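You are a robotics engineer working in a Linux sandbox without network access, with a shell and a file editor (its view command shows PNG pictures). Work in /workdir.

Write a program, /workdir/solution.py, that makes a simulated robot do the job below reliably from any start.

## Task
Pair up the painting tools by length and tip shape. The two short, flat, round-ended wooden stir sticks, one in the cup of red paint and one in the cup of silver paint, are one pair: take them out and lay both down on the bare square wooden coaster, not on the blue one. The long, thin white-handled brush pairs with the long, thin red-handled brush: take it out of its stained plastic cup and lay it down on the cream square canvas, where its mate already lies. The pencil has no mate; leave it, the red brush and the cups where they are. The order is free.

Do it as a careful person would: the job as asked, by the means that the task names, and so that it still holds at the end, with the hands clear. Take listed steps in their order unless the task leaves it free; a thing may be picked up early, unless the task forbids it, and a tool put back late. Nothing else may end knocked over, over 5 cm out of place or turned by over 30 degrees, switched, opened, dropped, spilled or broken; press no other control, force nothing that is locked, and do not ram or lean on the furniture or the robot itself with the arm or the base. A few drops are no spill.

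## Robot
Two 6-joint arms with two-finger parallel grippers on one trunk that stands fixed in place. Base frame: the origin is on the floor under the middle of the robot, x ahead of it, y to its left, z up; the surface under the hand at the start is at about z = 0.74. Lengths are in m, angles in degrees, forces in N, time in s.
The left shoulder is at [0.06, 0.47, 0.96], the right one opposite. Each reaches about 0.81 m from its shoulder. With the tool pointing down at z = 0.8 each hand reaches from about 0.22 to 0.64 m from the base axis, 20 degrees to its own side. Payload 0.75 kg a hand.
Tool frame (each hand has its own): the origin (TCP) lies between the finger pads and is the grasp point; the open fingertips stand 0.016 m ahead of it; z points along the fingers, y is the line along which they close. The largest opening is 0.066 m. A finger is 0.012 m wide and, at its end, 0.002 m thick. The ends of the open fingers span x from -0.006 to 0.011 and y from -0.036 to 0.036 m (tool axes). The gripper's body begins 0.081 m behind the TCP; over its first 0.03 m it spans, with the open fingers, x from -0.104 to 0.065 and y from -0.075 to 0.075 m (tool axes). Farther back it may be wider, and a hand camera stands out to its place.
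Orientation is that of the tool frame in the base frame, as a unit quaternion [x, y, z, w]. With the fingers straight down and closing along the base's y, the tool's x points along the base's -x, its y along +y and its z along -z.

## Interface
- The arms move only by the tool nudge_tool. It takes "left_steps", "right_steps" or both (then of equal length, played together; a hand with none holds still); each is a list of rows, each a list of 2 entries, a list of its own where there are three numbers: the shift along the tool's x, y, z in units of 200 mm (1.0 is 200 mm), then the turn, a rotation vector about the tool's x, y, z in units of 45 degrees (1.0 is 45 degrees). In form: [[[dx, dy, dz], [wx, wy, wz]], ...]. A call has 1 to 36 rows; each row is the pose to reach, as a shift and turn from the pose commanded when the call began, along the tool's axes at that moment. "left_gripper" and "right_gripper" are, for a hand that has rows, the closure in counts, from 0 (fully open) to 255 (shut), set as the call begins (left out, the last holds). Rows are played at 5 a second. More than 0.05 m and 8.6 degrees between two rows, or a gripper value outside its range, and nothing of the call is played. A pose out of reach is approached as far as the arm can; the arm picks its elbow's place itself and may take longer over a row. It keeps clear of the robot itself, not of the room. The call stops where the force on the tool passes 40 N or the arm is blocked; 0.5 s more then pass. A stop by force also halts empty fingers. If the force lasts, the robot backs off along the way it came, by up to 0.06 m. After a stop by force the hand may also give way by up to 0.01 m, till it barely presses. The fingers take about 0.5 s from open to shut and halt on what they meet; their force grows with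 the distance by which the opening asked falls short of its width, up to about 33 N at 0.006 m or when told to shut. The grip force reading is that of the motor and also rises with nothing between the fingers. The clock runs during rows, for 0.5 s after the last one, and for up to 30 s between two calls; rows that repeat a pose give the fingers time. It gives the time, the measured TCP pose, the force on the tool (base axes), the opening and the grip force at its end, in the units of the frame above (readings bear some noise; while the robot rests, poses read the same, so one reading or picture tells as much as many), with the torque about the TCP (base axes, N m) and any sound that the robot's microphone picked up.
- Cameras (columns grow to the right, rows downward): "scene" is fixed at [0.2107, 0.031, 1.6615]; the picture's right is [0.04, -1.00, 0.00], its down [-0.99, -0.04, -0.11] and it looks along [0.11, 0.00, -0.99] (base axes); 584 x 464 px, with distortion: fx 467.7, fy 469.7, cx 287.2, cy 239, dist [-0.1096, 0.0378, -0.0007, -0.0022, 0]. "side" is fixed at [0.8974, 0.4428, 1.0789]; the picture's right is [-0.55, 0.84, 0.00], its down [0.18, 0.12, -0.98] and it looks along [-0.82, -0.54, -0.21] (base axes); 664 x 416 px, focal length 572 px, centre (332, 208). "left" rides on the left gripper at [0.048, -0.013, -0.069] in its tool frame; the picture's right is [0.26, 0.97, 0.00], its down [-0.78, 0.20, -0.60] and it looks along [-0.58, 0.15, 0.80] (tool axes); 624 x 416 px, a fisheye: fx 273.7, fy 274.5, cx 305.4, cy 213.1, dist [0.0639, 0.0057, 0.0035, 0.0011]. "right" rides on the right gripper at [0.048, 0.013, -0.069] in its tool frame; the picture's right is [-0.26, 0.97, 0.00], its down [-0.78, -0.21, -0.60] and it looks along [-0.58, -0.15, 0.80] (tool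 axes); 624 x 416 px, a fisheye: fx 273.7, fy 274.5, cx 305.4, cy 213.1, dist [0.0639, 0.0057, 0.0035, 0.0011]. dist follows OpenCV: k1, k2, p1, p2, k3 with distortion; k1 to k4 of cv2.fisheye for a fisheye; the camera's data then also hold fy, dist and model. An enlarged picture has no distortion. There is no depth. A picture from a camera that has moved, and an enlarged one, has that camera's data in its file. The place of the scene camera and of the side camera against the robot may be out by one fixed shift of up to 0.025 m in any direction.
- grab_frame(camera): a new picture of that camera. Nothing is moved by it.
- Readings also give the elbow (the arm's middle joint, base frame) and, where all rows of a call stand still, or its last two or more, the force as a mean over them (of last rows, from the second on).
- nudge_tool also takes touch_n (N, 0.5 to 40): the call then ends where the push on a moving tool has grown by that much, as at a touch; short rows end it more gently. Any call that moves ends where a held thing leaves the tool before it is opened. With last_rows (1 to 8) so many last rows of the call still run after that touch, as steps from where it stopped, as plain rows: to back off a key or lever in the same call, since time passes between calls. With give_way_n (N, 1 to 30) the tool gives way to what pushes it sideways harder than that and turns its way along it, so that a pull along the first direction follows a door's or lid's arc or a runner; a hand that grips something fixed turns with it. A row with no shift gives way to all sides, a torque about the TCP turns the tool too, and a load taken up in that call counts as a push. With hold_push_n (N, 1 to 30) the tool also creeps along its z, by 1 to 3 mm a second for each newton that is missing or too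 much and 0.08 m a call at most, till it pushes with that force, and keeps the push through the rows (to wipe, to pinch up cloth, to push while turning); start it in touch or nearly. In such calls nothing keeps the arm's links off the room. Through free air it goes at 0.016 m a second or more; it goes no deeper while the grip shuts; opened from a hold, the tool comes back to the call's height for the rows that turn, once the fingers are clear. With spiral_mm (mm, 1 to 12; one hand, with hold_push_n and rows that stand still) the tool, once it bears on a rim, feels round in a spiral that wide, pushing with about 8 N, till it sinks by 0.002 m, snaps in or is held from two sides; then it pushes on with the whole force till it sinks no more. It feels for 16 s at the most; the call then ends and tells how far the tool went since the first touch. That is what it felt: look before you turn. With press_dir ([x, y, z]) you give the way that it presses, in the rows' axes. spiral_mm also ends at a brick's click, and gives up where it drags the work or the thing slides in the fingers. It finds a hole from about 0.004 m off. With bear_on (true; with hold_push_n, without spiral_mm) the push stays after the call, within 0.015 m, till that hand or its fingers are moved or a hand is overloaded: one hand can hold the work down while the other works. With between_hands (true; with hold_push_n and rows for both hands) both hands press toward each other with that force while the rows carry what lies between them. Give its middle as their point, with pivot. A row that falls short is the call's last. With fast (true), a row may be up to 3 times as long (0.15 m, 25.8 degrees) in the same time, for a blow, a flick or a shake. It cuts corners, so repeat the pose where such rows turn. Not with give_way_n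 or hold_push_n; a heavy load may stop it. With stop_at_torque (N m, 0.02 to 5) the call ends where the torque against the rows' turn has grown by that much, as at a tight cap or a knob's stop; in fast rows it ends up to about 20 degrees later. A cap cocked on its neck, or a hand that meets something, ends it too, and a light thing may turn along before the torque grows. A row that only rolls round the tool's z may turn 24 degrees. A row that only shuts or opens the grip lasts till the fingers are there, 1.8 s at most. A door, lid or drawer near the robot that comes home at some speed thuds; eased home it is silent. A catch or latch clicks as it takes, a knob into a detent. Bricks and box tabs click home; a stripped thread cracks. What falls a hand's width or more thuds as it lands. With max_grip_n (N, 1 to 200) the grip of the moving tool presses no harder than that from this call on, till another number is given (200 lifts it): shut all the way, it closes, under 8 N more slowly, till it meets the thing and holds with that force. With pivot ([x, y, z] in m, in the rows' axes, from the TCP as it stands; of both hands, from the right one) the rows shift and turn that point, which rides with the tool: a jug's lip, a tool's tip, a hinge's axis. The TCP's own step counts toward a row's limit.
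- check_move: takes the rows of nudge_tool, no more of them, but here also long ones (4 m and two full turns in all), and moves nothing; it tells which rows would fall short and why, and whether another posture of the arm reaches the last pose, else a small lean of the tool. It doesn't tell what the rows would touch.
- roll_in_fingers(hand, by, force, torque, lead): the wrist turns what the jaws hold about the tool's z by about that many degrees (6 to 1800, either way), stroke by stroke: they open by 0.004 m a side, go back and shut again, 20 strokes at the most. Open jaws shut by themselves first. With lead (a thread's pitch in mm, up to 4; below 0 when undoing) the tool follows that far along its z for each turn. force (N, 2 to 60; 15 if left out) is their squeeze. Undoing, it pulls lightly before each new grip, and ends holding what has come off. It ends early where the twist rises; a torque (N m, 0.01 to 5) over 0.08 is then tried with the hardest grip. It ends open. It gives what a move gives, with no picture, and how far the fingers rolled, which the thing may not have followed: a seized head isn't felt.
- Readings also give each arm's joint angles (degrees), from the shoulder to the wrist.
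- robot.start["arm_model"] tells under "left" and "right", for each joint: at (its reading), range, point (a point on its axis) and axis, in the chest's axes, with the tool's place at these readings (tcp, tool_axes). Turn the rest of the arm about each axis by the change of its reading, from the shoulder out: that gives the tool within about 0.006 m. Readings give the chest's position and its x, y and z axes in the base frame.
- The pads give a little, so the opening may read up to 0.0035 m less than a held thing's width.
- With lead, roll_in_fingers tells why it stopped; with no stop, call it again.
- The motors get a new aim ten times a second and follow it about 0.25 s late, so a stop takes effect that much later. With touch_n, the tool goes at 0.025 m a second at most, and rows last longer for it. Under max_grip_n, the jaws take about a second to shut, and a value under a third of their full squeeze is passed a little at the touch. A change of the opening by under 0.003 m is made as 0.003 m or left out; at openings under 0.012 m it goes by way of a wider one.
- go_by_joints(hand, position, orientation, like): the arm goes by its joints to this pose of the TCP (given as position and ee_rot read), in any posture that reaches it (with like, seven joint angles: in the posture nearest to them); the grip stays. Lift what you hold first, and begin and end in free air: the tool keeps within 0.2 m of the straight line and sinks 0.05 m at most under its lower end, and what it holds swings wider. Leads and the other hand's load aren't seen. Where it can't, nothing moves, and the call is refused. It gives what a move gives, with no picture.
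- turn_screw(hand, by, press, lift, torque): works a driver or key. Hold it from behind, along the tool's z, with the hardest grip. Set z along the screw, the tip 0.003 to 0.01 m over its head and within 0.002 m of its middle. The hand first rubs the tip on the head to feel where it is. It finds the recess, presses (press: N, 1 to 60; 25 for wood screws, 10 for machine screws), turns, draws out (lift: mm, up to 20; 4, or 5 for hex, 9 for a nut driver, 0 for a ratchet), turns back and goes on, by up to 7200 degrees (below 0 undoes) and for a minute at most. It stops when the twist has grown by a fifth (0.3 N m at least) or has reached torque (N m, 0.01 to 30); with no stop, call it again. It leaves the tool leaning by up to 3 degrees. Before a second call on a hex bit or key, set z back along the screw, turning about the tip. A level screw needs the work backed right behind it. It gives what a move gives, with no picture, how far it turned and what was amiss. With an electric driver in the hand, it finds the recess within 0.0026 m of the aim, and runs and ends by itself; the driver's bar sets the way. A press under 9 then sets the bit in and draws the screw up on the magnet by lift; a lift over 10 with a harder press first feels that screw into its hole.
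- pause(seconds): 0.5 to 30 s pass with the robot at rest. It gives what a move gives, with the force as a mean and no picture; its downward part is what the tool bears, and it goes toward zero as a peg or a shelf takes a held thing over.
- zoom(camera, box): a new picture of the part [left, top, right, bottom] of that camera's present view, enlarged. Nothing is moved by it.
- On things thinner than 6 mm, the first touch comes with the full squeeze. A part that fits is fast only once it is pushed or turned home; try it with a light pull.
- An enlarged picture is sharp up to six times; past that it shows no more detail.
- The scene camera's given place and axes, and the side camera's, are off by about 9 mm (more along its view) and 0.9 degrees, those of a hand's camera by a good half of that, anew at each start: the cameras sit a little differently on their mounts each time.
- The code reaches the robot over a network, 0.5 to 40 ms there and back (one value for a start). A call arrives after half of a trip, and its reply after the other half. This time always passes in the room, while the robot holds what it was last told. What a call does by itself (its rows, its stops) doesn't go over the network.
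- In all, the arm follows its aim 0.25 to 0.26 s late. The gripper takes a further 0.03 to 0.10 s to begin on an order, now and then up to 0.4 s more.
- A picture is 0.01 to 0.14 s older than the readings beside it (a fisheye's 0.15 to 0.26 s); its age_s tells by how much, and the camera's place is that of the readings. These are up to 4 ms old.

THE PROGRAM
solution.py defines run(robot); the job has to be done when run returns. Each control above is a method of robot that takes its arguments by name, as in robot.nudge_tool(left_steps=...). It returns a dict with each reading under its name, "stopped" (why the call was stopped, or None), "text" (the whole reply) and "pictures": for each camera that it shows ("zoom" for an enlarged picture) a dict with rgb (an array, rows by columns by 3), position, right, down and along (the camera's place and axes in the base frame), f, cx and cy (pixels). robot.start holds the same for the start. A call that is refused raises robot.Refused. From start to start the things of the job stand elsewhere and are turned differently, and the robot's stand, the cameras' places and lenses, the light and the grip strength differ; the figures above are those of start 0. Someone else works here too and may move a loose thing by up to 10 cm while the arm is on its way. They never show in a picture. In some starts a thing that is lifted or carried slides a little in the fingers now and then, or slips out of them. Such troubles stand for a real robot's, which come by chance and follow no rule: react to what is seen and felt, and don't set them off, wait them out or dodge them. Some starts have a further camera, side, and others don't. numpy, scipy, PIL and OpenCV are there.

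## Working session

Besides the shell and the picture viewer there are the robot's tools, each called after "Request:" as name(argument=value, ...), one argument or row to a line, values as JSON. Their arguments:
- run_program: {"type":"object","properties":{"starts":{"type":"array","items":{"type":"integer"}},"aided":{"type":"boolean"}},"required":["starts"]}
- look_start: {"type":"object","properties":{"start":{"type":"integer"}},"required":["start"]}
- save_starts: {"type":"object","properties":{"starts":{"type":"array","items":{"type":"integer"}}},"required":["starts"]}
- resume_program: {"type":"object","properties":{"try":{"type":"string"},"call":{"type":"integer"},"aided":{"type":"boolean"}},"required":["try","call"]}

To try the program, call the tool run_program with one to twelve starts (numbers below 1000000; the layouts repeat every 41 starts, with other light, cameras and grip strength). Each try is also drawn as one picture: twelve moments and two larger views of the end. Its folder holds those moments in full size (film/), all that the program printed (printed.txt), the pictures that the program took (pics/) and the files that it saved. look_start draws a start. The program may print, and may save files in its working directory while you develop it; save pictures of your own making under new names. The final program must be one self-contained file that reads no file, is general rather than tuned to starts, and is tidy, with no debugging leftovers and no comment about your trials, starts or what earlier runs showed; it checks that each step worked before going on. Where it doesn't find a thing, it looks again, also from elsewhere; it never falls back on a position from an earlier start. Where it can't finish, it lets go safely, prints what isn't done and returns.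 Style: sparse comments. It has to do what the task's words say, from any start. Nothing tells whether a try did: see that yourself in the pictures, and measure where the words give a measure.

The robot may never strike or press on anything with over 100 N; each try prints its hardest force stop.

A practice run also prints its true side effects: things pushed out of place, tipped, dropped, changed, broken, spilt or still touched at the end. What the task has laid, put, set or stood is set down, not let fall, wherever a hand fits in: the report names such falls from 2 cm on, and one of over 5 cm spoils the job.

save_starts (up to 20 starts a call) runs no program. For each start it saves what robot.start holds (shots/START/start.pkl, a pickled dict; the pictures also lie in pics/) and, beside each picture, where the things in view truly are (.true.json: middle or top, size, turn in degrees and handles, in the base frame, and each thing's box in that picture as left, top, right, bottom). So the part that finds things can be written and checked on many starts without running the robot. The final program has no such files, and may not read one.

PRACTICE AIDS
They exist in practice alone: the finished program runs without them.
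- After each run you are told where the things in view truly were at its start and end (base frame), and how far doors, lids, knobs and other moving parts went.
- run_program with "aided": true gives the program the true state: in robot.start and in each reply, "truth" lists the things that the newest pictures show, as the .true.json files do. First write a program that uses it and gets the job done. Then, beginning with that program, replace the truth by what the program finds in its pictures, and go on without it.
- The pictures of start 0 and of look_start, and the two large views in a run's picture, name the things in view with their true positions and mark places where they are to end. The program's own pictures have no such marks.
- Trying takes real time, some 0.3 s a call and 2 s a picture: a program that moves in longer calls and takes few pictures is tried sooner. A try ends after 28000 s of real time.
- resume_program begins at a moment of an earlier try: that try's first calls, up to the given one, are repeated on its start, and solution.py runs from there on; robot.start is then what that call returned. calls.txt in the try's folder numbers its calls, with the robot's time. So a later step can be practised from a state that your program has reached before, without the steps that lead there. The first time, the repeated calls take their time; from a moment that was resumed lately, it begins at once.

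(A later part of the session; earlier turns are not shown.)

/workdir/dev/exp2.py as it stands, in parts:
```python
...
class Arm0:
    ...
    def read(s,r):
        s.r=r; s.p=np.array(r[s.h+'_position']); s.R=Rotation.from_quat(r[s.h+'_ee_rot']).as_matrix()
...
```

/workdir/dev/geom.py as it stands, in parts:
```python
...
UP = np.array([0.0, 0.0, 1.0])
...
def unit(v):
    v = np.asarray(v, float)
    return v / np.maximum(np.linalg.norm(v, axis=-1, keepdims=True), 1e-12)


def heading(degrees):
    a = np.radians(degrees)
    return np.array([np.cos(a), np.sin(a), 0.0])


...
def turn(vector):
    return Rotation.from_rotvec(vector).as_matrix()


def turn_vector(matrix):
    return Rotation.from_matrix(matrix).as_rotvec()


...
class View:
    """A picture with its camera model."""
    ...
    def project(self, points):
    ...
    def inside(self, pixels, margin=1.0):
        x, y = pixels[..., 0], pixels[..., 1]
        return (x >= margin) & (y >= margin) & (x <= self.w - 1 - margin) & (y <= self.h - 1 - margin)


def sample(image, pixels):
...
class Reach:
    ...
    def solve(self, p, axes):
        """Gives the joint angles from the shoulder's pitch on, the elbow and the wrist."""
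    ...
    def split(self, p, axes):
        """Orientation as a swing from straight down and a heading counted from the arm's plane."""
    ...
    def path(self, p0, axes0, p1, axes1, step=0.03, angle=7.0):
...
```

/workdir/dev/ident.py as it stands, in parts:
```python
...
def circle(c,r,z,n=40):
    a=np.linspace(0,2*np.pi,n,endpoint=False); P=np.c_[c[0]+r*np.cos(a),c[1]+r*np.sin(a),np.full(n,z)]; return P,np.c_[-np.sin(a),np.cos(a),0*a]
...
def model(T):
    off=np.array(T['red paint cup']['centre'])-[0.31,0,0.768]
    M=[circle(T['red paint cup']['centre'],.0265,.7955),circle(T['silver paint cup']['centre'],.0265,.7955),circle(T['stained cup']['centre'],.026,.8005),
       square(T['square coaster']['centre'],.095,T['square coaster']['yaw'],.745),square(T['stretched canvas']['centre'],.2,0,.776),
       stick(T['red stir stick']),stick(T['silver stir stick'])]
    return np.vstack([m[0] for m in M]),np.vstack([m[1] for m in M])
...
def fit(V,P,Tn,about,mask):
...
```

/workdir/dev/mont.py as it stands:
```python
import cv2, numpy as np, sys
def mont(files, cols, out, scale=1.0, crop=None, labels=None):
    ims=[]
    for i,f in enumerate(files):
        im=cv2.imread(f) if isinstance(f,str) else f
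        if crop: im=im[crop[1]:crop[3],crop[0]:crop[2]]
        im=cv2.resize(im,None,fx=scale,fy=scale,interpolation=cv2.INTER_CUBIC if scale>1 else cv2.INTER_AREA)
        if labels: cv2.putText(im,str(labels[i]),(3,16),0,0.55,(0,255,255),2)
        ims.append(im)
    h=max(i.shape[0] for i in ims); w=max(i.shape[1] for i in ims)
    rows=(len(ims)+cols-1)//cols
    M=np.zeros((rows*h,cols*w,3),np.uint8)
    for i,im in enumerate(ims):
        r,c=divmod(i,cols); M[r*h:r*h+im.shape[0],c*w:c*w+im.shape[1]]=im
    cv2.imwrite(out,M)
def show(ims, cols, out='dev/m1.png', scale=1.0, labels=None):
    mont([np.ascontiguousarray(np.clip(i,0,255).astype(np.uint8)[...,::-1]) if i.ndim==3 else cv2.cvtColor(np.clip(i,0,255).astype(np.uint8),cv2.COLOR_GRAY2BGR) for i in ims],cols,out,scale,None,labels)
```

```bash
cd /workdir; cat > dev/fit.py <<'E'


TABLE = 0.74
COASTER_SIDE, COASTER_TOP = 0.095, TABLE + 0.006
CANVAS_SIDE, CANVAS_TOP = 0.2, TABLE + 0.036


def balanced(rgb):
    """Colours relative to the white table cover."""
    pixels = rgb[::3, ::3].reshape(-1, 3)
    dim = pixels.min(1)
    bright = pixels[dim >= 0.75 * np.percentile(dim, 93)]
    return (rgb / np.maximum(np.median(bright, 0), 1.0)).astype(np.float32)


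def tints(image):
    """Brightness, red over green and green over blue."""
    total = image.sum(-1) + 0.15
    return image.mean(-1), (image[..., 0] - image[..., 1]) / total * 3, (image[..., 1] - image[..., 2]) / total * 3


def ramp(value, zero, one):
    return np.clip((value - zero) / (one - zero), 0.0, 1.0)


def woodiness(image):
    light, red, yellow = tints(image)
    return (ramp(red + yellow, 0.1, 0.22) * ramp(yellow - 0.35 * red, 0.0, 0.06)
            * ramp(red - 0.15 * yellow, -0.02, 0.03) * ramp(light, 0.08, 0.16))


class Edges:
    """The edges of a view, and outlines fitted to them."""

    def __init__(self, view, hidden=None, blur=1.0, faint=0.022):
        self.view, self.faint = view, faint
        self.image = cv2.GaussianBlur(balanced(view.rgb), (0, 0), blur)
        self.hidden = np.zeros((view.h, view.w), np.float32) if hidden is None else hidden.astype(np.float32)
        self.gx = cv2.Sobel(self.image, cv2.CV_32F, 1, 0) / 8
        self.gy = cv2.Sobel(self.image, cv2.CV_32F, 0, 1) / 8
        xx, yy, xy = (self.gx ** 2).sum(2), (self.gy ** 2).sum(2), (self.gx * self.gy).sum(2)
        self.grain = np.dstack([xx - yy, 2 * xy]) * ((1 - self.hidden) / (xx + yy + faint ** 2))[..., None]

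    def trace(self, shape, x):
        points, tangents, weights = shape(x, self.view.origin)
        p = self.view.project(points)
        t = unit(self.view.project(points + 2e-4 * tangents) - p)
        return p, np.column_stack([-t[:, 1], t[:, 0]]), weights

    def open_at(self, p):
        return self.view.inside(p, 3) & (sample(self.hidden, p) < 0.05)

    def scan(self, shape, seeds, anchor, radius, keep=5, step=3):
        """Slides each seed across the picture and gives the best places."""
        view = self.view
        depth = (anchor - view.origin) @ view.axes[:, 2]
        scale = view.f[0] / depth
        n = int(min(radius * scale, 240) / step)
        grain = cv2.GaussianBlur(self.grain, (0, 0), step * 0.8)
        pad = 2 * n * step + step
        grain = np.pad(grain, ((pad, pad), (pad, pad), (0, 0)))
        scores = np.zeros((len(seeds), 2 * n + 1, 2 * n + 1), np.float32)
        for score, x in zip(scores, seeds):
            p, normal, weights = self.trace(shape, x)
            near = view.inside(p, -n * step)
            for (u, v), (a, b), w in zip(np.rint(p[near]).astype(int) + pad, normal[near], weights[near]):
                patch = grain[v - n * step:v + n * step + 1:step, u - n * step:u + n * step + 1:step]
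                score += patch[..., 0] * (w * (a * a - b * b)) + patch[..., 1] * (w * 2 * a * b)
        best, which = scores.max(0), scores.argmax(0)
        rows, cols = np.nonzero(best == ndimage.maximum_filter(best, 5))
        found = []
        for k in np.argsort(-best[rows, cols])[:keep]:
            x = np.array(seeds[which[rows[k], cols[k]]], float)
            shift = view.axes[:, :2] @ [cols[k] - n, rows[k] - n] * step / scale
            found.append((x, shift))
        return found

    def nearest(self, p, normal, radius):
        offsets = np.arange(-radius - 0.5, radius + 0.6, 0.5)
        line = p[:, None] + normal[:, None] * offsets[:, None]
        side = np.column_stack([normal[:, 1], -normal[:, 0]])[:, None]
        slope = sum(sample(self.gx, line + k * side) * normal[:, None, :1]
                    + sample(self.gy, line + k * side) * normal[:, None, 1:] for k in (-2.0, 0.0, 2.0)) / 3
        size = np.linalg.norm(slope, axis=2)
        before, here, after = size[:, :-2], size[:, 1:-1], size[:, 2:]
        merit = (here >= before) * (here > after) * here / (here + 2 * self.faint)
        k = (merit * np.exp(-0.6 * (offsets[1:-1] / radius) ** 2)).argmax(1)
        i = np.arange(len(p))
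        fine = 0.25 * (before[i, k] - after[i, k]) / np.minimum(before[i, k] - 2 * here[i, k] + after[i, k], -1e-9)
        return offsets[1:-1][k] + np.clip(fine, -0.5, 0.5), ramp(merit[i, k], 0.12, 0.4)

    def refine(self, shape, x, spread, radii=(9, 6, 4, 3, 2.5, 2.5)):
        """Gives the fitted parameters, a score and how well each point lies on an edge (nan if hidden)."""
        x = np.array(x, float)
        for radius in radii:
            p, normal, weights = self.trace(shape, x)
            offset, trust = self.nearest(p, normal, radius)
            trust = trust * weights * self.open_at(p)
            jacobian = np.column_stack([
                ((self.view.project(shape(x + d, self.view.origin)[0]) - p) * normal).sum(1) / 0.01
                for d in np.diag(spread * 0.01)])
            move, soft = np.zeros(len(x)), max(0.8, radius / 3.5)
            for k in range(4):
                miss = offset - jacobian @ move
                w = trust / (1 + (miss / soft) ** 2 * (k > 0)) / (2.0 * soft) ** 2
                move = np.linalg.solve(jacobian.T @ (w[:, None] * jacobian) + np.eye(len(x)),
                                       jacobian.T @ (w * offset) - x / spread)
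            x = x + move * spread
        p, normal, weights = self.trace(shape, x)
        offset, trust = self.nearest(p, normal, 3.0)
        seen = self.open_at(p)
        support = np.where(seen, trust * np.exp(-0.5 * (offset / 1.5) ** 2), np.nan)
        return x, float(np.nansum(support * weights) - 0.5 * np.sum((x / spread) ** 2)), support


def share(support):
    seen = np.isfinite(support)
    return float(support[seen].mean()) if seen.sum() >= 4 else 0.0


class Kind:
    """The build of a stick or a brush, measured from its upper end."""

    def __init__(self, length, stations, half_widths, half_thick, tilt, middle, bare, grip):
        self.length, self.stations, self.half_widths = length, stations, half_widths
        self.half_thick, self.tilt, self.middle, self.bare, self.grip = half_thick, tilt, middle, bare, grip
        self.flat = half_thick < max(half_widths)

    def outline(self, tip, axes, eye, length):
        """axes: x from the tip toward the painted end, y across, z out of the upper face."""
        ends = [(tip, -1.0)] + ([(tip + axes[:, 0] * self.length, 1.0)] if length >= self.length and self.flat else [])
        s = np.linspace(0.005, min(length, self.length - 0.005), int(length / 0.0025))
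        half = np.interp(s, self.stations, self.half_widths)[:, None]
        spine = tip + s[:, None] * axes[:, 0]
        across = axes[:, 1] if self.flat else unit(np.cross(eye - tip, axes[:, 0]))
        points = [spine + across * half, spine - across * half]
        tangents = [np.tile(axes[:, 0], (2 * len(s), 1))]
        outward = [np.tile(across, (len(s), 1)), np.tile(-across, (len(s), 1))]
        a = np.radians(np.linspace(-66, 66, 7))[:, None]
        for end, sign in ends:
            if self.flat:
                out, wide, deep = sign * axes[:, 0], self.half_widths[0], 0.0035
                centre = end - out * deep
            else:
                out, wide, deep = unit(np.cross(eye - tip, across)), self.half_widths[0], self.half_widths[0]
                centre = end + axes[:, 0] * deep
            points.append(centre + out * deep * np.cos(a) + across * wide * np.sin(a))
            tangents.append(unit(across * wide * np.cos(a) - out * deep * np.sin(a)))
            outward.append(out * wide * np.cos(a) + across * deep * np.sin(a))
        points, outward = np.vstack(points), np.vstack(outward)
        if self.flat:
            sight = unit(eye - points)
            lean = -(sight * unit(outward)).sum(1) * np.sign(sight @ axes[:, 2])
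            points = points + np.clip(lean * 30, -1, 1)[:, None] * self.half_thick * axes[:, 2]
        return points, np.vstack(tangents)


STICK = Kind(0.114, [0.0, 0.114], [0.005, 0.005], 0.001, 36.0, (0.0175, 0.051), 0.055, 0.02)
BRUSH = Kind(0.16, [0.0, 0.03, 0.06, 0.09, 0.16], [0.0023, 0.0034, 0.004, 0.0037, 0.003], 0.004, 30.0, (0.0253, 0.074), 0.11, 0.05)


class Rod:
    """Where a stick or the brush is: its upper end, its axes and the rim of its cup, if it stands in one."""

    def __init__(self, kind, tip, axes, cup=None):
        self.kind, self.tip, self.axes, self.cup = kind, tip, axes, cup

    @staticmethod
    def leaning(kind, foot, azimuth, cup):
        out, t = heading(azimuth), np.radians(kind.tilt)
        down = -out * np.sin(t) - UP * np.cos(t)
        middle = np.array([foot[0], foot[1], TABLE]) + out * kind.middle[0] + UP * kind.middle[1]
        across = np.cross(UP, -out)
        rim = np.array([foot[0], foot[1], TABLE + cup[1]])
        return Rod(kind, middle - down * kind.length / 2, np.column_stack([down, across, np.cross(down, across)]),
                   (rim, np.eye(3), cup[0], cup[2]))

    def at(self, distance):
        return self.tip + self.axes[:, 0] * distance

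    def moved(self, x):
        pivot, spin = self.at(self.kind.grip), turn(x[3:6])
        cup = self.cup and (pivot + x[:3] + spin @ (self.cup[0] - pivot), spin @ self.cup[1]) + self.cup[2:]
        return Rod(self.kind, pivot + x[:3] + spin @ (self.tip - pivot), spin @ self.axes, cup)

    def shape(self, x, eye):
        rod = self.moved(x)
        points, tangents = self.kind.outline(rod.tip, rod.axes, eye, self.kind.bare if self.cup else self.kind.length)
        weights = np.ones(len(points))
        if self.cup:
            centre, axes, radius, bead = rod.cup
            ring, along = rim_outline(centre + x[6:9], axes, radius, bead, x[9:11], eye)
            points, tangents = np.vstack([points, ring]), np.vstack([tangents, along])
            weights = np.r_[weights, np.full(len(ring), 0.5)]
        return points, tangents, weights


RIM_POINTS = 36


def rim_outline(centre, axes, radius, bead, oval, eye):
    a = np.linspace(0, 2 * np.pi, RIM_POINTS, endpoint=False)[:, None]
    ring = centre + (axes[:, 0] * np.cos(a) + axes[:, 1] * np.sin(a)) * (
        radius + oval[0] * np.cos(2 * a) + oval[1] * np.sin(2 * a))
    along = axes[:, 1] * np.cos(a) - axes[:, 0] * np.sin(a)
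    out = unit(np.cross(along, eye - ring)) * bead
    return np.vstack([ring + out, ring - out]), np.vstack([along, along])


def locate_rod(edges, rod, radius, spread, angle):
    """Fits a rod, with its cup's rim, near where it is expected. Gives it and the support for each."""
    spread = np.r_[spread, [np.radians(angle)] * 3]
    if rod.cup:
        spread = np.r_[spread, [0.001] * 5]
    anchor = rod.at(rod.kind.grip)
    sight = unit(anchor - edges.view.origin)
    seeds = []
    for depth in (-0.007, 0.0, 0.007):
        for spin in (-1.2, 0.0, 1.2):
            for nod in (-1.2, 0.0, 1.2):
                x = np.zeros(len(spread))
                x[:3], x[3:6] = sight * depth, np.radians(angle) * (UP * spin + rod.axes[:, 1] * nod)
                seeds.append(x)
    fits = []
    for x, shift in edges.scan(rod.shape, seeds, rod.at(rod.kind.bare * 0.7), radius):
        x[:3] += shift
        fits.append(edges.refine(rod.shape, x, spread))
    x, _, support = max(fits, key=lambda fit: fit[1])
    count = len(support) - (2 * RIM_POINTS if rod.cup else 0)
    return rod.moved(x), share(support[:count]), share(support[count:]), x, support


FINGER_TIP = 0.016


def finger_hulls(gap):
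    section = [(0.005, 0.0, 0.002, FINGER_TIP), (0.013, 0.0, 0.011, -0.014), (0.021, 0.0, 0.028, -0.042)]
    return [np.array([(sx * x, side * (gap / 2 + y), z) for x, inner, outer, z in section
                      for sx in (-1, 1) for y in (inner, outer)]) for side in (-1, 1)]


def finger_mask(view, p, axes, gap):
    mask = np.zeros((view.h, view.w), np.uint8)
    for hull in finger_hulls(gap):
        pixels = np.clip(view.project(p + hull @ axes.T), -5e3, 5e3)
        cv2.fillConvexPoly(mask, cv2.convexHull(np.rint(pixels).astype(np.int32)), 1)
    return cv2.dilate(mask, np.ones((11, 11), np.uint8))


def fingertip_outline(gap):
    points, tangents = [], []
    for side in (-1, 1):
        y = gap / 2
        lines = (((0.005, y, FINGER_TIP), (-0.005, y, FINGER_TIP), 0.2, 5),
                 ((0.005, y + 0.0008, FINGER_TIP), (0.0123, y + 0.01, -0.014), 0.05, 10),
                 ((-0.005, y, FINGER_TIP), (-0.013, y + 0.0015, -0.014), 0.05, 10))
        for a, b, first, count in lines:
            a, b = np.multiply(a, (1, side, 1)), np.multiply(b, (1, side, 1))
            points += [a + (b - a) * t for t in np.linspace(first, 0.8, count)]
            tangents += [unit(b - a)] * count
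    return np.array(points), np.array(tangents)


def fit_mount(view, p, axes, gap):
    """How the open fingers lie against the hand camera's stated place: a shift and a turn in tool axes."""
    points, tangents = fingertip_outline(gap)
    eye = axes.T @ (view.origin - p)

    def shape(x, _):
        spin = turn(x[3:6])
        return p + ((points - eye - x[:3]) @ spin + eye) @ axes.T, tangents @ spin @ axes.T, np.ones(len(points))

    edges = Edges(view, faint=0.1)
    sight = axes.T @ view.axes[:, 2]
    spread = np.r_[[0.006] * 3, [0.007] * 3]
    seeds = [np.r_[sight * d, np.zeros(3)] for d in np.arange(-0.021, 0.022, 0.003)]
    fits = []
    for x, shift in edges.scan(shape, seeds, p + axes[:, 2] * FINGER_TIP, 0.014, step=2):
        x[:3] -= axes.T @ shift
        fits.append(edges.refine(shape, x, spread, (5, 4, 3, 2.5, 2.5)))
    x, _, support = max(fits, key=lambda fit: fit[1])
    return x, min(share(half) for half in np.split(support, 2))


def remount(view, p, axes, mount):
    view.origin = view.origin + axes @ mount[:3]
    view.axes = turn(axes @ mount[3:]) @ view.axes
    return view
E
cat > dev/t_fit.py <<'E'
import sys,pickle,time; sys.path.insert(0,'dev')
exec(open('dev/geom.py').read()+open('dev/fit.py').read())
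from mont import *
np.set_printoptions(precision=1,suppress=True,linewidth=200)
M=pickle.load(open('dev/mounts.pkl','rb')); ims=[]; rng=np.random.default_rng(1)
CUPS={'red stir stick':('red paint cup',(0.0258,0.055,0.0012)),'silver stir stick':('silver paint cup',(0.0258,0.055,0.0012)),'art brush':('stained cup',(0.025,0.060,0.001))}
RES={}
for s in (0,1,2,4,10,15):
    L=pickle.load(open(f'runs/004_start{s}/log.pkl','rb')); T=L[0]['truth']; I=pickle.load(open(f'dev/ident{s}.pkl','rb'))
    for l in L:
        h=l['hand']
        if not h or l['tag'].startswith('place'): continue
        p=np.array(l['read'][h+'_position']); R=Rotation.from_quat(l['read'][h+'_ee_rot']).as_matrix(); V=View(l['pic'])
        if not l['tag'].endswith('_z'):
            if l['tag'].endswith('0.1'):
                x,q=fit_mount(V,p,R,.066); print(s,h,'mount',(x[:3]-M[s,h][:3])*1e3,round(q,2)) if '-m' in sys.argv else 0
            continue
        n=l['tag'].split('_')[0]; kind=BRUSH if 'brush' in n else STICK
        xi=I[str(s),h,l['tag'][:-2]]; o0=V.origin.copy(); a0=V.axes.copy()
        remount(V,p,R,M[s,h])
        true=Rod.leaning(kind,T[CUPS[n][0]]['centre'],T[n]['yaw']-90,CUPS[n][1])
        Rc=turn(xi[:3])@a0; oc=p+turn(xi[:3])@(o0-p)+xi[3:]
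        ref=V.origin+V.axes@Rc.T@(true.at(kind.grip)-oc); refax=V.axes@Rc.T@true.axes
        rod=true.moved(np.r_[rng.uniform(-.015,.015,2),0,0,0,rng.normal(0,.04)])
        t=time.time(); E=Edges(V,finger_mask(V,p,R,.066)); r,q,qc,x,sup=locate_rod(E,rod,0.035,[.015,.015,.007],4)
        e=R.T@(r.at(kind.grip)-ref)*1e3; RES.setdefault((n,l['tag'].split('_')[1]),[]).append(np.r_[e,np.degrees(R.T@turn_vector(r.axes@refax.T)),x[6:]*1e3,q*10,qc*10,time.time()-t])
        if s==int(sys.argv[1]):
            im=V.rgb.copy()
            for pp,su in zip(V.project(rod.shape(x,V.origin)[0]),sup): cv2.circle(im,tuple(pp.round().astype(int)),2,(0,0,255) if np.isnan(su) else (int(255*(1-su)),int(255*su),0),-1)
            ims.append(im[60:560,100:524])
for k,v in RES.items(): print(k,np.mean(v,0),'\n     sd',np.std(v,0),'min',np.min(v,0)[-3:-1])
show(ims,6,scale=.75)
E
python3 dev/t_fit.py 0 -m
```

```text
0 right mount [-0.5  0.4 -0.3] 0.96
0 right mount [-0.9  1.3 -0.3] 0.96
0 left mount [-0.5 -0.8  0. ] 0.78
0 left mount [-0.6 -1.6 -0.4] 0.98
1 right mount [0.1 0.7 0.2] 0.96
1 right mount [0.6 0.7 0.3] 0.97
1 left mount [ 0.5 -0.7  0.5] 0.97
1 left mount [-0.3 -0.3  0.5] 0.97
2 right mount [0.3 0.4 0.2] 0.98
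2 right mount [0.9 0.9 0.5] 0.98
2 left mount [-0.1 -0.7  0.3] 0.92
2 left mount [-0.8 -0.2 -0.6] 0.97
4 right mount [-0.1  0.6  0.3] 0.98
4 right mount [-0.9  1.  -0.2] 0.98
4 left mount [ 0.2 -0.6  0.4] 0.98
4 left mount [-0.3 -1.2 -0.2] 0.99
10 right mount [-0.7  0.6 -0.2] 0.98
10 right mount [-0.6  0.  -0.4] 0.98
10 left mount [-0.2 -0.3 -0. ] 0.9
10 left mount [0.4 0.2 0.2] 0.99
15 right mount [0.1 0.2 0.1] 0.98
15 right mount [0.2 1.1 0.1] 0.99
15 left mount [-0.5 -0.7  0.1] 0.83
15 left mount [-1.4 -1.7 -0. ] 0.99
('silver stir stick', '0.1') [-2.1  0.6  4.1  1.1  2.1  0.4  0.3 -0.4  0.2  0.2  0.1  9.5  5.8  0.2] 
     sd [0.7 0.2 0.8 1.1 2.2 0.7 0.5 0.2 0.1 0.6 0.4 0.1 0.4 0. ] min [9.4 5.4]
('silver stir stick', '0.05') [-1.1  0.5  4.1  1.7 -1.7 -0.3  0.1  0.1  0.3 -0.   0.1  8.7  5.9  0.2] 
     sd [2.7 0.1 3.4 2.4 3.4 1.8 0.6 0.5 0.1 0.4 0.3 0.8 0.3 0. ] min [7.7 5.6]
('silver stir stick', '0.025') [ 0.1  0.5  1.3  1.1 -1.2 -0.1 -0.2 -0.   0.4  0.1 -0.   8.4  5.9  0.2] 
     sd [4.2 0.2 2.3 4.7 2.4 3.4 0.6 0.5 0.1 0.3 0.5 1.1 0.9 0. ] min [6.6 4.9]
('red stir stick', '0.1') [-1.6  3.4  3.2  2.6  2.2  1.4 -0.2 -0.   0.1  0.1 -0.1  8.   6.4  0.2] 
     sd [2.  0.3 3.2 2.3 3.  2.2 0.4 0.3 0.1 0.4 0.5 1.2 0.6 0. ] min [6.4 5.1]
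('red stir stick', '0.05') [ 0.   3.5  2.6  1.6  0.5  1.5  0.3 -0.3  0.1  0.1 -0.2  7.4  6.   0.2] 
     sd [2.8 0.7 4.2 2.6 3.3 2.5 0.3 0.3 0.1 0.4 0.3 1.1 0.5 0. ] min [5.5 5.1]
('red stir stick', '0.025') [ 0.3  5.3  5.7  1.1  0.5  1.6  0.2 -0.3  0.2 -0.2 -0.3  8.3  5.1  0.2] 
     sd [4.1 2.4 6.1 2.  1.9 2.7 0.4 0.3 0.3 0.6 0.4 1.1 1.1 0. ] min [6.1 2.3]
('art brush', '0.1') [-0.3  0.8  1.1  0.  -0.  -1.   0.2 -0.1 -0.  -0.2 -0.3  7.8  6.1  0.2] 
     sd [4.4 0.7 5.1 2.4 1.2 2.3 0.1 0.3 0.1 0.4 0.2 2.  1.3 0. ] min [3.9 3.4]
('art brush', '0.05') [-3.8 -2.4 -0.1 -2.  -1.3  0.1  0.1 -0.1  0.1 -0.1 -0.2  6.2  5.9  0.3] 
     sd [10.2  2.   2.6  2.9  3.1  2.8  0.3  0.5  0.1  0.5  0.4  2.3  1.4  0. ] min [3. 3.]
('art brush', '0.025') [-0.5 -0.1  3.  -2.6  0.4  0.5  0.1  0.1 -0.  -0.3  0.2  5.4  5.2  0.3] 
     sd [9.3 2.1 2.6 2.1 3.7 1.9 0.3 0.5 0.2 0.4 0.4 1.6 1.6 0. ] min [3.6 1.8]
```

View /workdir/dev/m1.png

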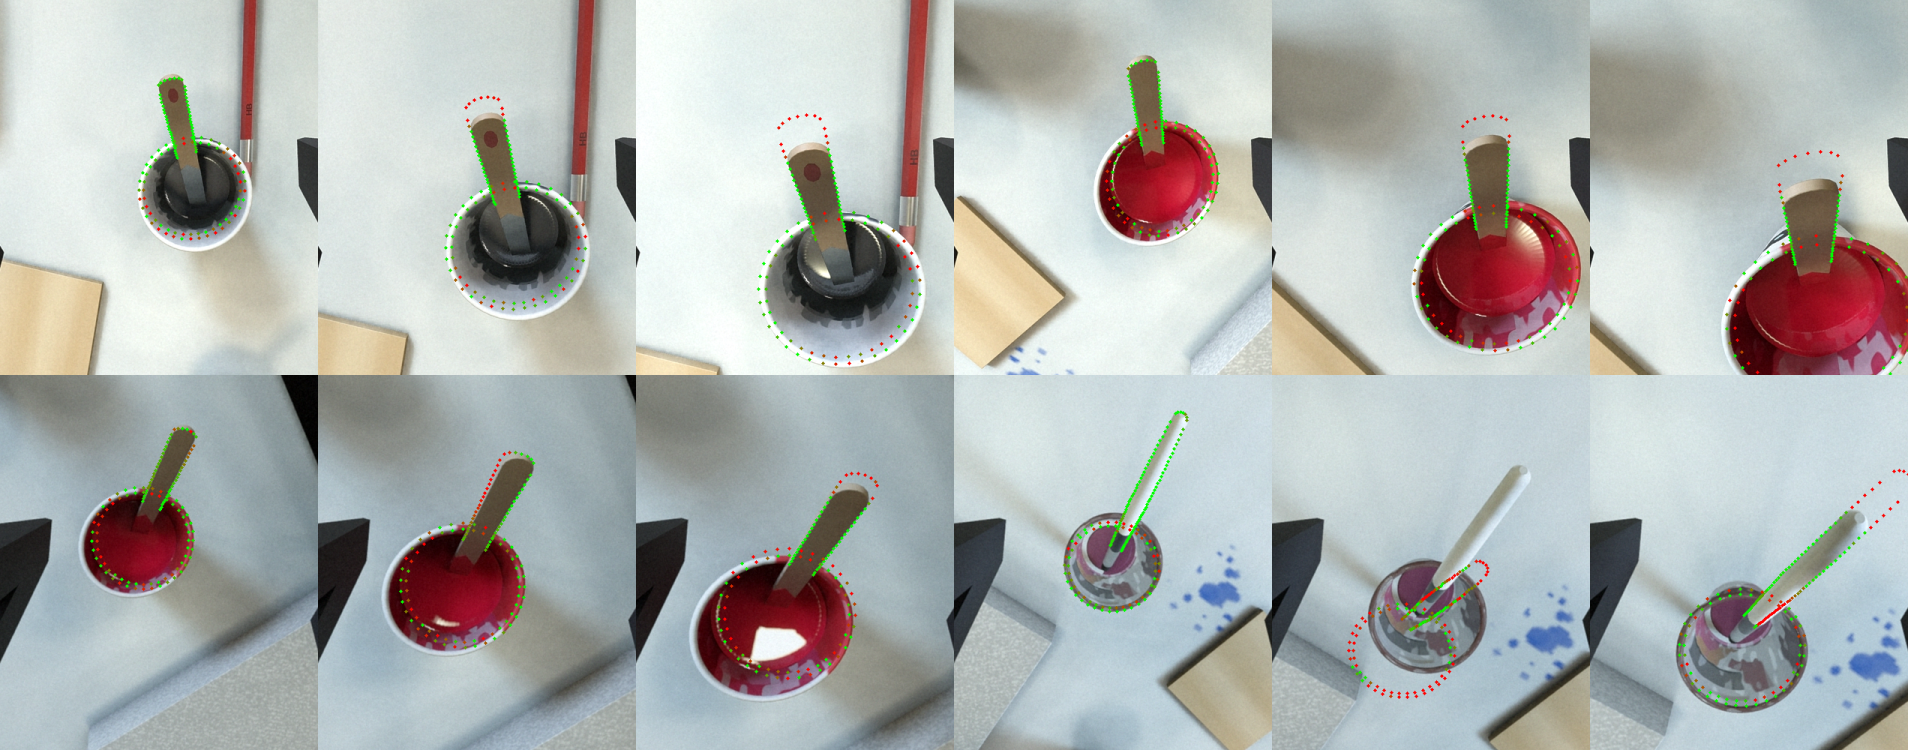

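```bash
cd /workdir; cat > dev/dims.py <<'E'
import sys,pickle,time; sys.path.insert(0,'dev')
import ident
exec(open('dev/geom.py').read()+open('dev/fit.py').read())
from mont import *
np.set_printoptions(precision=2,suppress=True,linewidth=200)
ims=[];rods=[]
for s in (0,2,15):
    L=pickle.load(open(f'runs/004_start{s}/log.pkl','rb')); T=L[0]['truth']; P,Tn=ident.model(T)
    V=View(L[0]['pic']); about=np.array([.4,0,.76])
    best=None
    import copy
    E=Edges(V)
    def shape(x,eye): return about+(P-about)@turn(x[3:]).T+x[:3],Tn,np.ones(len(P))
    f=[]
    for x,sh in E.scan(shape,[np.r_[0,0,dz,0,0,a] for dz in(-.02,0,.02) for a in (-.015,0,.015)],about,.05,step=1):
        x[:3]+=sh; f.append(E.refine(shape,x,np.r_[[.03]*3,[.015]*3],(4,3,2,2,1.5,1.5)))
    x=max(f,key=lambda a:a[1])[0]; print(s,x[:3]*1e3,np.degrees(x[3:]))
    W=lambda Q: about+(Q-about)@turn(x[3:]).T+x[:3]
    for i,(c,n,z) in enumerate((('red paint cup','red stir stick',.795),('silver paint cup','silver stir stick',.795),('stained cup','art brush',.8))):
        Z=View(L[1+i]['pic']); t=T[n]; az=t['yaw']-90; h=heading(az); w=heading(az+90)
        g=np.arange(-35,35.01,.2)/1e3; Q=np.array([*T[c]['centre'][:2],z])+g[None,:,None]*h+g[::-1,None,None]*w
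        im=sample(Z.rgb,Z.project(W(Q))).copy()
        for r in (25,27): 
            for a in np.arange(0,360,15): cv2.circle(im,tuple(np.rint(175+5*r*heading(a)[:2]).astype(int)),1,(0,255,0),-1)
        ims.append(im)
        u=h*np.sin(np.radians(t['tilt']))+UP*np.cos(np.radians(t['tilt']))
        ww=w if i<2 else unit(np.cross(Z.origin-t['centre'],u))
        Q=np.array(t['centre'])+(np.arange(-85,90,.1)/1e3)[None,:,None]*u+(np.arange(-8,8.01,.1)/1e3)[::-1,None,None]*ww
        im=sample(Z.rgb,Z.project(W(Q))).copy()
        for k in range(50,1750,100):
            for y in (30,80,130): cv2.circle(im,(k,y),2,(0,255,0) if k!=850 else (255,0,255),-1)
        if s!=15: rods.append(im)
show(ims[:6],6,out='dev/m2.png',scale=.83); show(rods,1,scale=1.0)
a=cv2.imread('dev/m1.png');b=cv2.imread('dev/m2.png'); w=min(a.shape[1],b.shape[1]); cv2.imwrite('dev/m1.png',np.vstack([a[:,:w],b[:,:w]]))
E
python3 dev/dims.py
```

```text
0 [ 17.97 -27.04  -9.79] [-0.05 -0.84 -0.45]
2 [ 11.95  20.27 -28.15] [ 0.08 -0.55 -0.28]
15 [ 4.02  7.55 -3.75] [-0.31 -0.53 -0.45]
```

View /workdir/dev/m1.png

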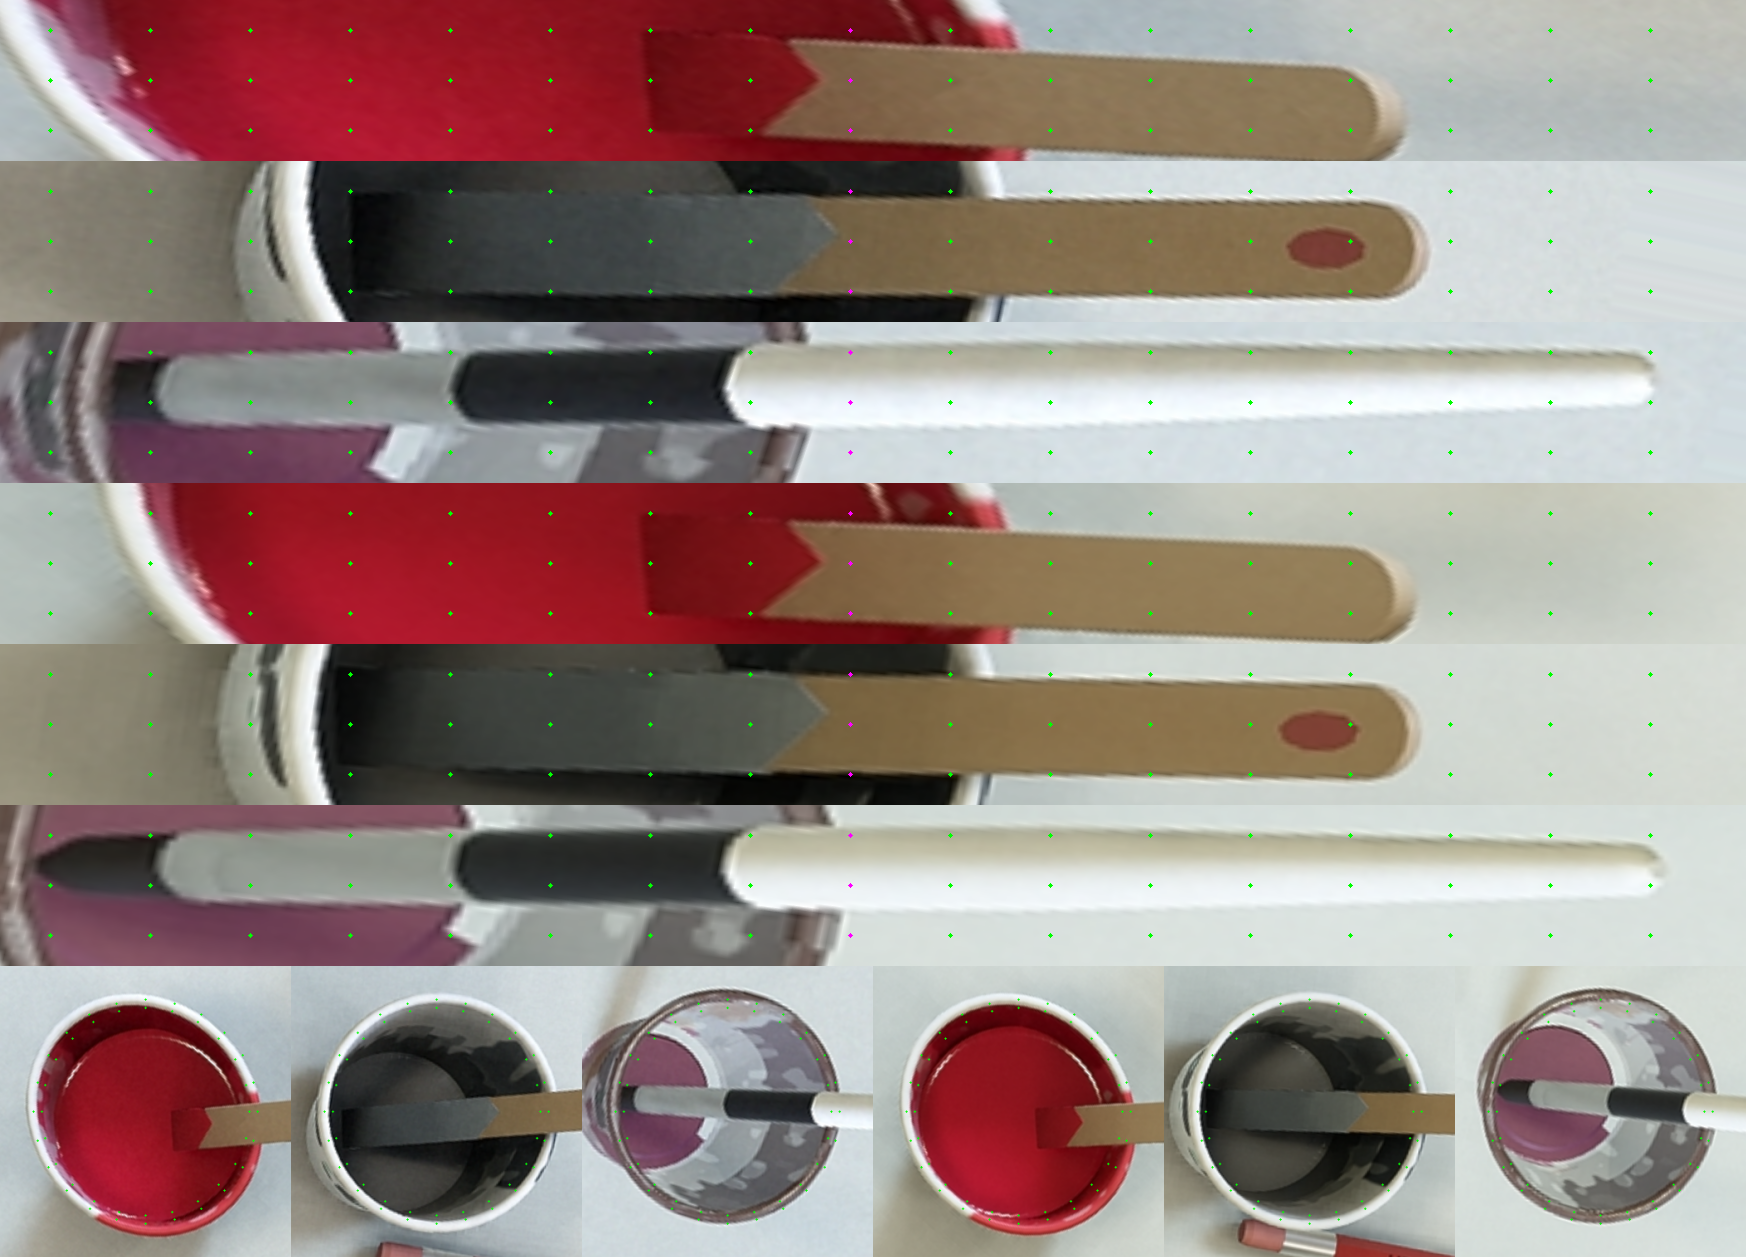

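```bash
cd /workdir; python3 - <<'E'
s=open('dev/fit.py').read()
s=s.replace("""STICK = Kind(0.114, [0.0, 0.114], [0.005, 0.005], 0.001, 36.0, (0.0175, 0.051), 0.055, 0.02)
BRUSH = Kind(0.16, [0.0, 0.03, 0.06, 0.09, 0.16], [0.0023, 0.0034, 0.004, 0.0037, 0.003], 0.004, 30.0, (0.0253, 0.074), 0.11, 0.05)""",
"""STICK = Kind(0.114, [0.0, 0.114], [0.00475, 0.00475], 0.001, 36.0, (0.0175, 0.051), 0.058, 0.02)
BRUSH = Kind(0.16, [0.0, 0.01, 0.03, 0.05, 0.07, 0.09, 0.094, 0.148, 0.16],
             [0.0024, 0.0029, 0.0035, 0.0039, 0.004, 0.004, 0.0038, 0.0033, 0.001], 0.004, 30.0, (0.0253, 0.074), 0.116, 0.05)""")
s=s.replace("self.half_widths[0], 0.0035","self.half_widths[0], 0.0045")
s=s.replace("        return points, np.vstack(tangents)\n","        return points, np.vstack(tangents), np.r_[np.ones(2 * len(s)), np.full(len(points) - 2 * len(s), 2.0)]\n")
s=s.replace("""        points, tangents = self.kind.outline(rod.tip, rod.axes, eye, self.kind.bare if self.cup else self.kind.length)
        weights = np.ones(len(points))
""","""        points, tangents, weights = self.kind.outline(
            rod.tip, rod.axes, eye, self.kind.bare if self.cup else self.kind.length)
""")
a=s.index("def locate_rod"); b=s.index("FINGER_TIP =")
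s=s[:a]+'''def locate_rod(edges, rod, spread, angle):
    """Fits a rod, with its cup's rim, near where it is expected. Gives it and the support for each."""
    eye, pivot = edges.view.origin, rod.at(rod.kind.grip)
    radius, angle = 2.2 * max(spread) + 0.1 * np.radians(angle), np.radians(angle)
    spread = np.r_[spread, [angle] * 3]
    starts = []
    if rod.cup:
        spread = np.r_[spread, [0.001] * 5]
        centre, axes, size, bead = rod.cup
        points, tangents, weights = rod.kind.outline(rod.tip, rod.axes, eye, rod.kind.bare)
        spins = np.random.default_rng(0).normal(0, 1.3 * angle, (4000, 3))
        turns = Rotation.from_rotvec(spins).as_matrix()

        def rim(x, _):
            return rim_outline(centre + x[:3], axes, size, bead, x[3:], eye) + (np.ones(2 * RIM_POINTS),)

        seeds = [np.r_[unit(centre - eye) * d, 0, 0] for d in np.linspace(-0.7, 0.7, 7) * radius]
        for x, shift in edges.scan(rim, seeds, centre, radius, keep=4):
            x[:3] += shift
            x = edges.refine(rim, x, np.r_[spread[:3] + 0.05 * angle, 0.001, 0.001], (6, 4, 3))[0]
            scores = edges.rank(centre + x[:3] + (points - centre) @ turns.transpose(0, 2, 1),
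                                tangents @ turns.transpose(0, 2, 1), weights) - 0.3 * ((spins / angle) ** 2).sum(1)
            for k in np.argsort(-scores)[:2]:
                starts.append(np.r_[centre + x[:3] + turns[k] @ (pivot - centre) - pivot, spins[k], 0, 0, 0, x[3:]])
    else:
        seeds = [np.r_[unit(pivot - eye) * d * spread[2], UP * a * angle]
                 for d in (-1.0, 0.0, 1.0) for a in np.linspace(-2, 2, 9)]
        for x, shift in edges.scan(rod.shape, seeds, rod.at(rod.kind.length / 2), radius):
            x[:3] += shift
            starts.append(x)
    x, _, support = max((edges.refine(rod.shape, x, spread) for x in starts), key=lambda fit: fit[1])
    count = len(support) - (2 * RIM_POINTS if rod.cup else 0)
    return rod.moved(x), share(support[:count]), share(support[count:]), x, support


'''+s[b:]
s=s.replace('''    def nearest(self''','''    def rank(self, points, tangents, weights):
        """Scores many placements of one outline at once."""
        p = self.view.project(points)
        t = unit(self.view.project(points + 2e-4 * tangents) - p)
        grain = sample(cv2.GaussianBlur(self.grain, (0, 0), 2.5), p)
        match = grain[..., 0] * (t[..., 1] ** 2 - t[..., 0] ** 2) - grain[..., 1] * 2 * t[..., 0] * t[..., 1]
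        return (match * self.view.inside(p)) @ weights

    def nearest(self''')
open('dev/fit.py','w').write(s)
s=open('dev/t_fit.py').read()
s=s.replace("(0.0258,0.055,0.0012)","(0.028,0.055,0.001)").replace("(0.025,0.060,0.001)","(0.027,0.060,0.001)")
s=s.replace("rod=true.moved(np.r_[rng.uniform(-.015,.015,2),0,0,0,rng.normal(0,.04)])","""first='0.1' in l['tag']
        if first: rod=true.moved(np.r_[rng.uniform(-.025,.025,2),0,0,0,rng.normal(0,.04)])
        else: rod=r""").replace("locate_rod(E,rod,0.035,[.015,.015,.007],4)","locate_rod(E,rod,[.017,.017,.007] if first else [.004]*3,4 if first else 2)")
s=s.replace("np.degrees(R.T@turn_vector(r.axes@refax.T)),x[6:]*1e3","np.degrees(R.T@turn_vector(r.axes@refax.T)),true.axes.T@x[6:9]*1e3,x[9:]*1e3")
open('dev/t_fit.py','w').write(s)
E
python3 dev/t_fit.py 0
```

```text
('silver stir stick', '0.1') [-1.6  0.9  0.4 -0.2  1.6  1.4  0.  -0.2 -0.2 -0.1 -0.   9.8  8.9  0.4] 
     sd [0.2 0.1 1.  0.9 0.5 0.8 0.2 0.3 0.1 0.  0.  0.1 0.8 0. ] min [9.7 7. ]
('silver stir stick', '0.05') [-1.6  0.9 -0.1  0.1  1.9  1.2 -0.4 -0.2  0.  -0.1 -0.1  9.8  9.1  0.2] 
     sd [0.6 0.2 2.8 1.2 0.8 0.7 0.1 0.2 0.1 0.  0.1 0.1 0.1 0.1] min [9.7 8.9]
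('silver stir stick', '0.025') [-1.7  1.  -1.3 -0.4  2.   1.3 -0.8 -0.1  0.  -0.  -0.1  9.6  8.8  0.3] 
     sd [0.3 0.1 0.5 1.  0.2 0.7 0.1 0.2 0.  0.  0.1 0.1 0.5 0.1] min [9.4 7.8]
('red stir stick', '0.1') [-2.8  3.4  3.   1.1  1.6  2.9 -0.  -0.9 -0.2  1.2 -0.2  8.9  8.   0.4] 
     sd [0.3 0.3 1.6 1.3 1.2 1.5 0.2 0.5 0.1 0.6 0.1 0.6 1.1 0. ] min [8.  5.5]
('red stir stick', '0.05') [-2.4  3.3  2.6  1.3  0.6  2.9 -0.1 -1.  -0.1  1.2 -0.2  8.5  7.9  0.2] 
     sd [0.8 0.4 1.1 1.4 0.8 1.2 0.3 0.4 0.2 0.3 0.1 1.  0.7 0.1] min [6.9 6.4]
('red stir stick', '0.025') [-1.8  3.5  2.5  1.8 -0.4  3.1  0.1 -0.9 -0.1  1.2 -0.3  8.2  7.7  0.3] 
     sd [1.4 0.7 2.  1.3 1.1 0.9 0.4 0.5 0.3 0.2 0.2 1.4 0.7 0.1] min [6.2 5.8]
('art brush', '0.1') [-0.7  1.1  2.5 -1.  -0.6  0.8 -0.2 -0.2 -0.2 -0.  -0.1  9.2  7.5  0.5] 
     sd [1.3 1.4 1.5 1.3 0.8 0.6 0.1 0.3 0.1 0.1 0.2 0.1 0.2 0. ] min [9.  7.3]
('art brush', '0.05') [-2.1 -0.6  2.2 -1.6 -0.3  0.6 -0.2 -0.1 -0.3 -0.  -0.2  9.1  7.   0.3] 
     sd [1.1 0.6 1.6 1.1 0.5 0.7 0.2 0.2 0.2 0.1 0.1 0.1 0.3 0.1] min [9.  6.6]
('art brush', '0.025') [-3.  -0.9  0.9 -1.3 -0.3  0.6 -0.5  0.3 -0.9 -0.1 -0.1  8.7  7.2  0.3] 
     sd [1.3 0.9 1.2 1.  0.3 0.5 0.1 0.1 0.1 0.2 0.  0.2 0.5 0.1] min [8.4 6.6]
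```

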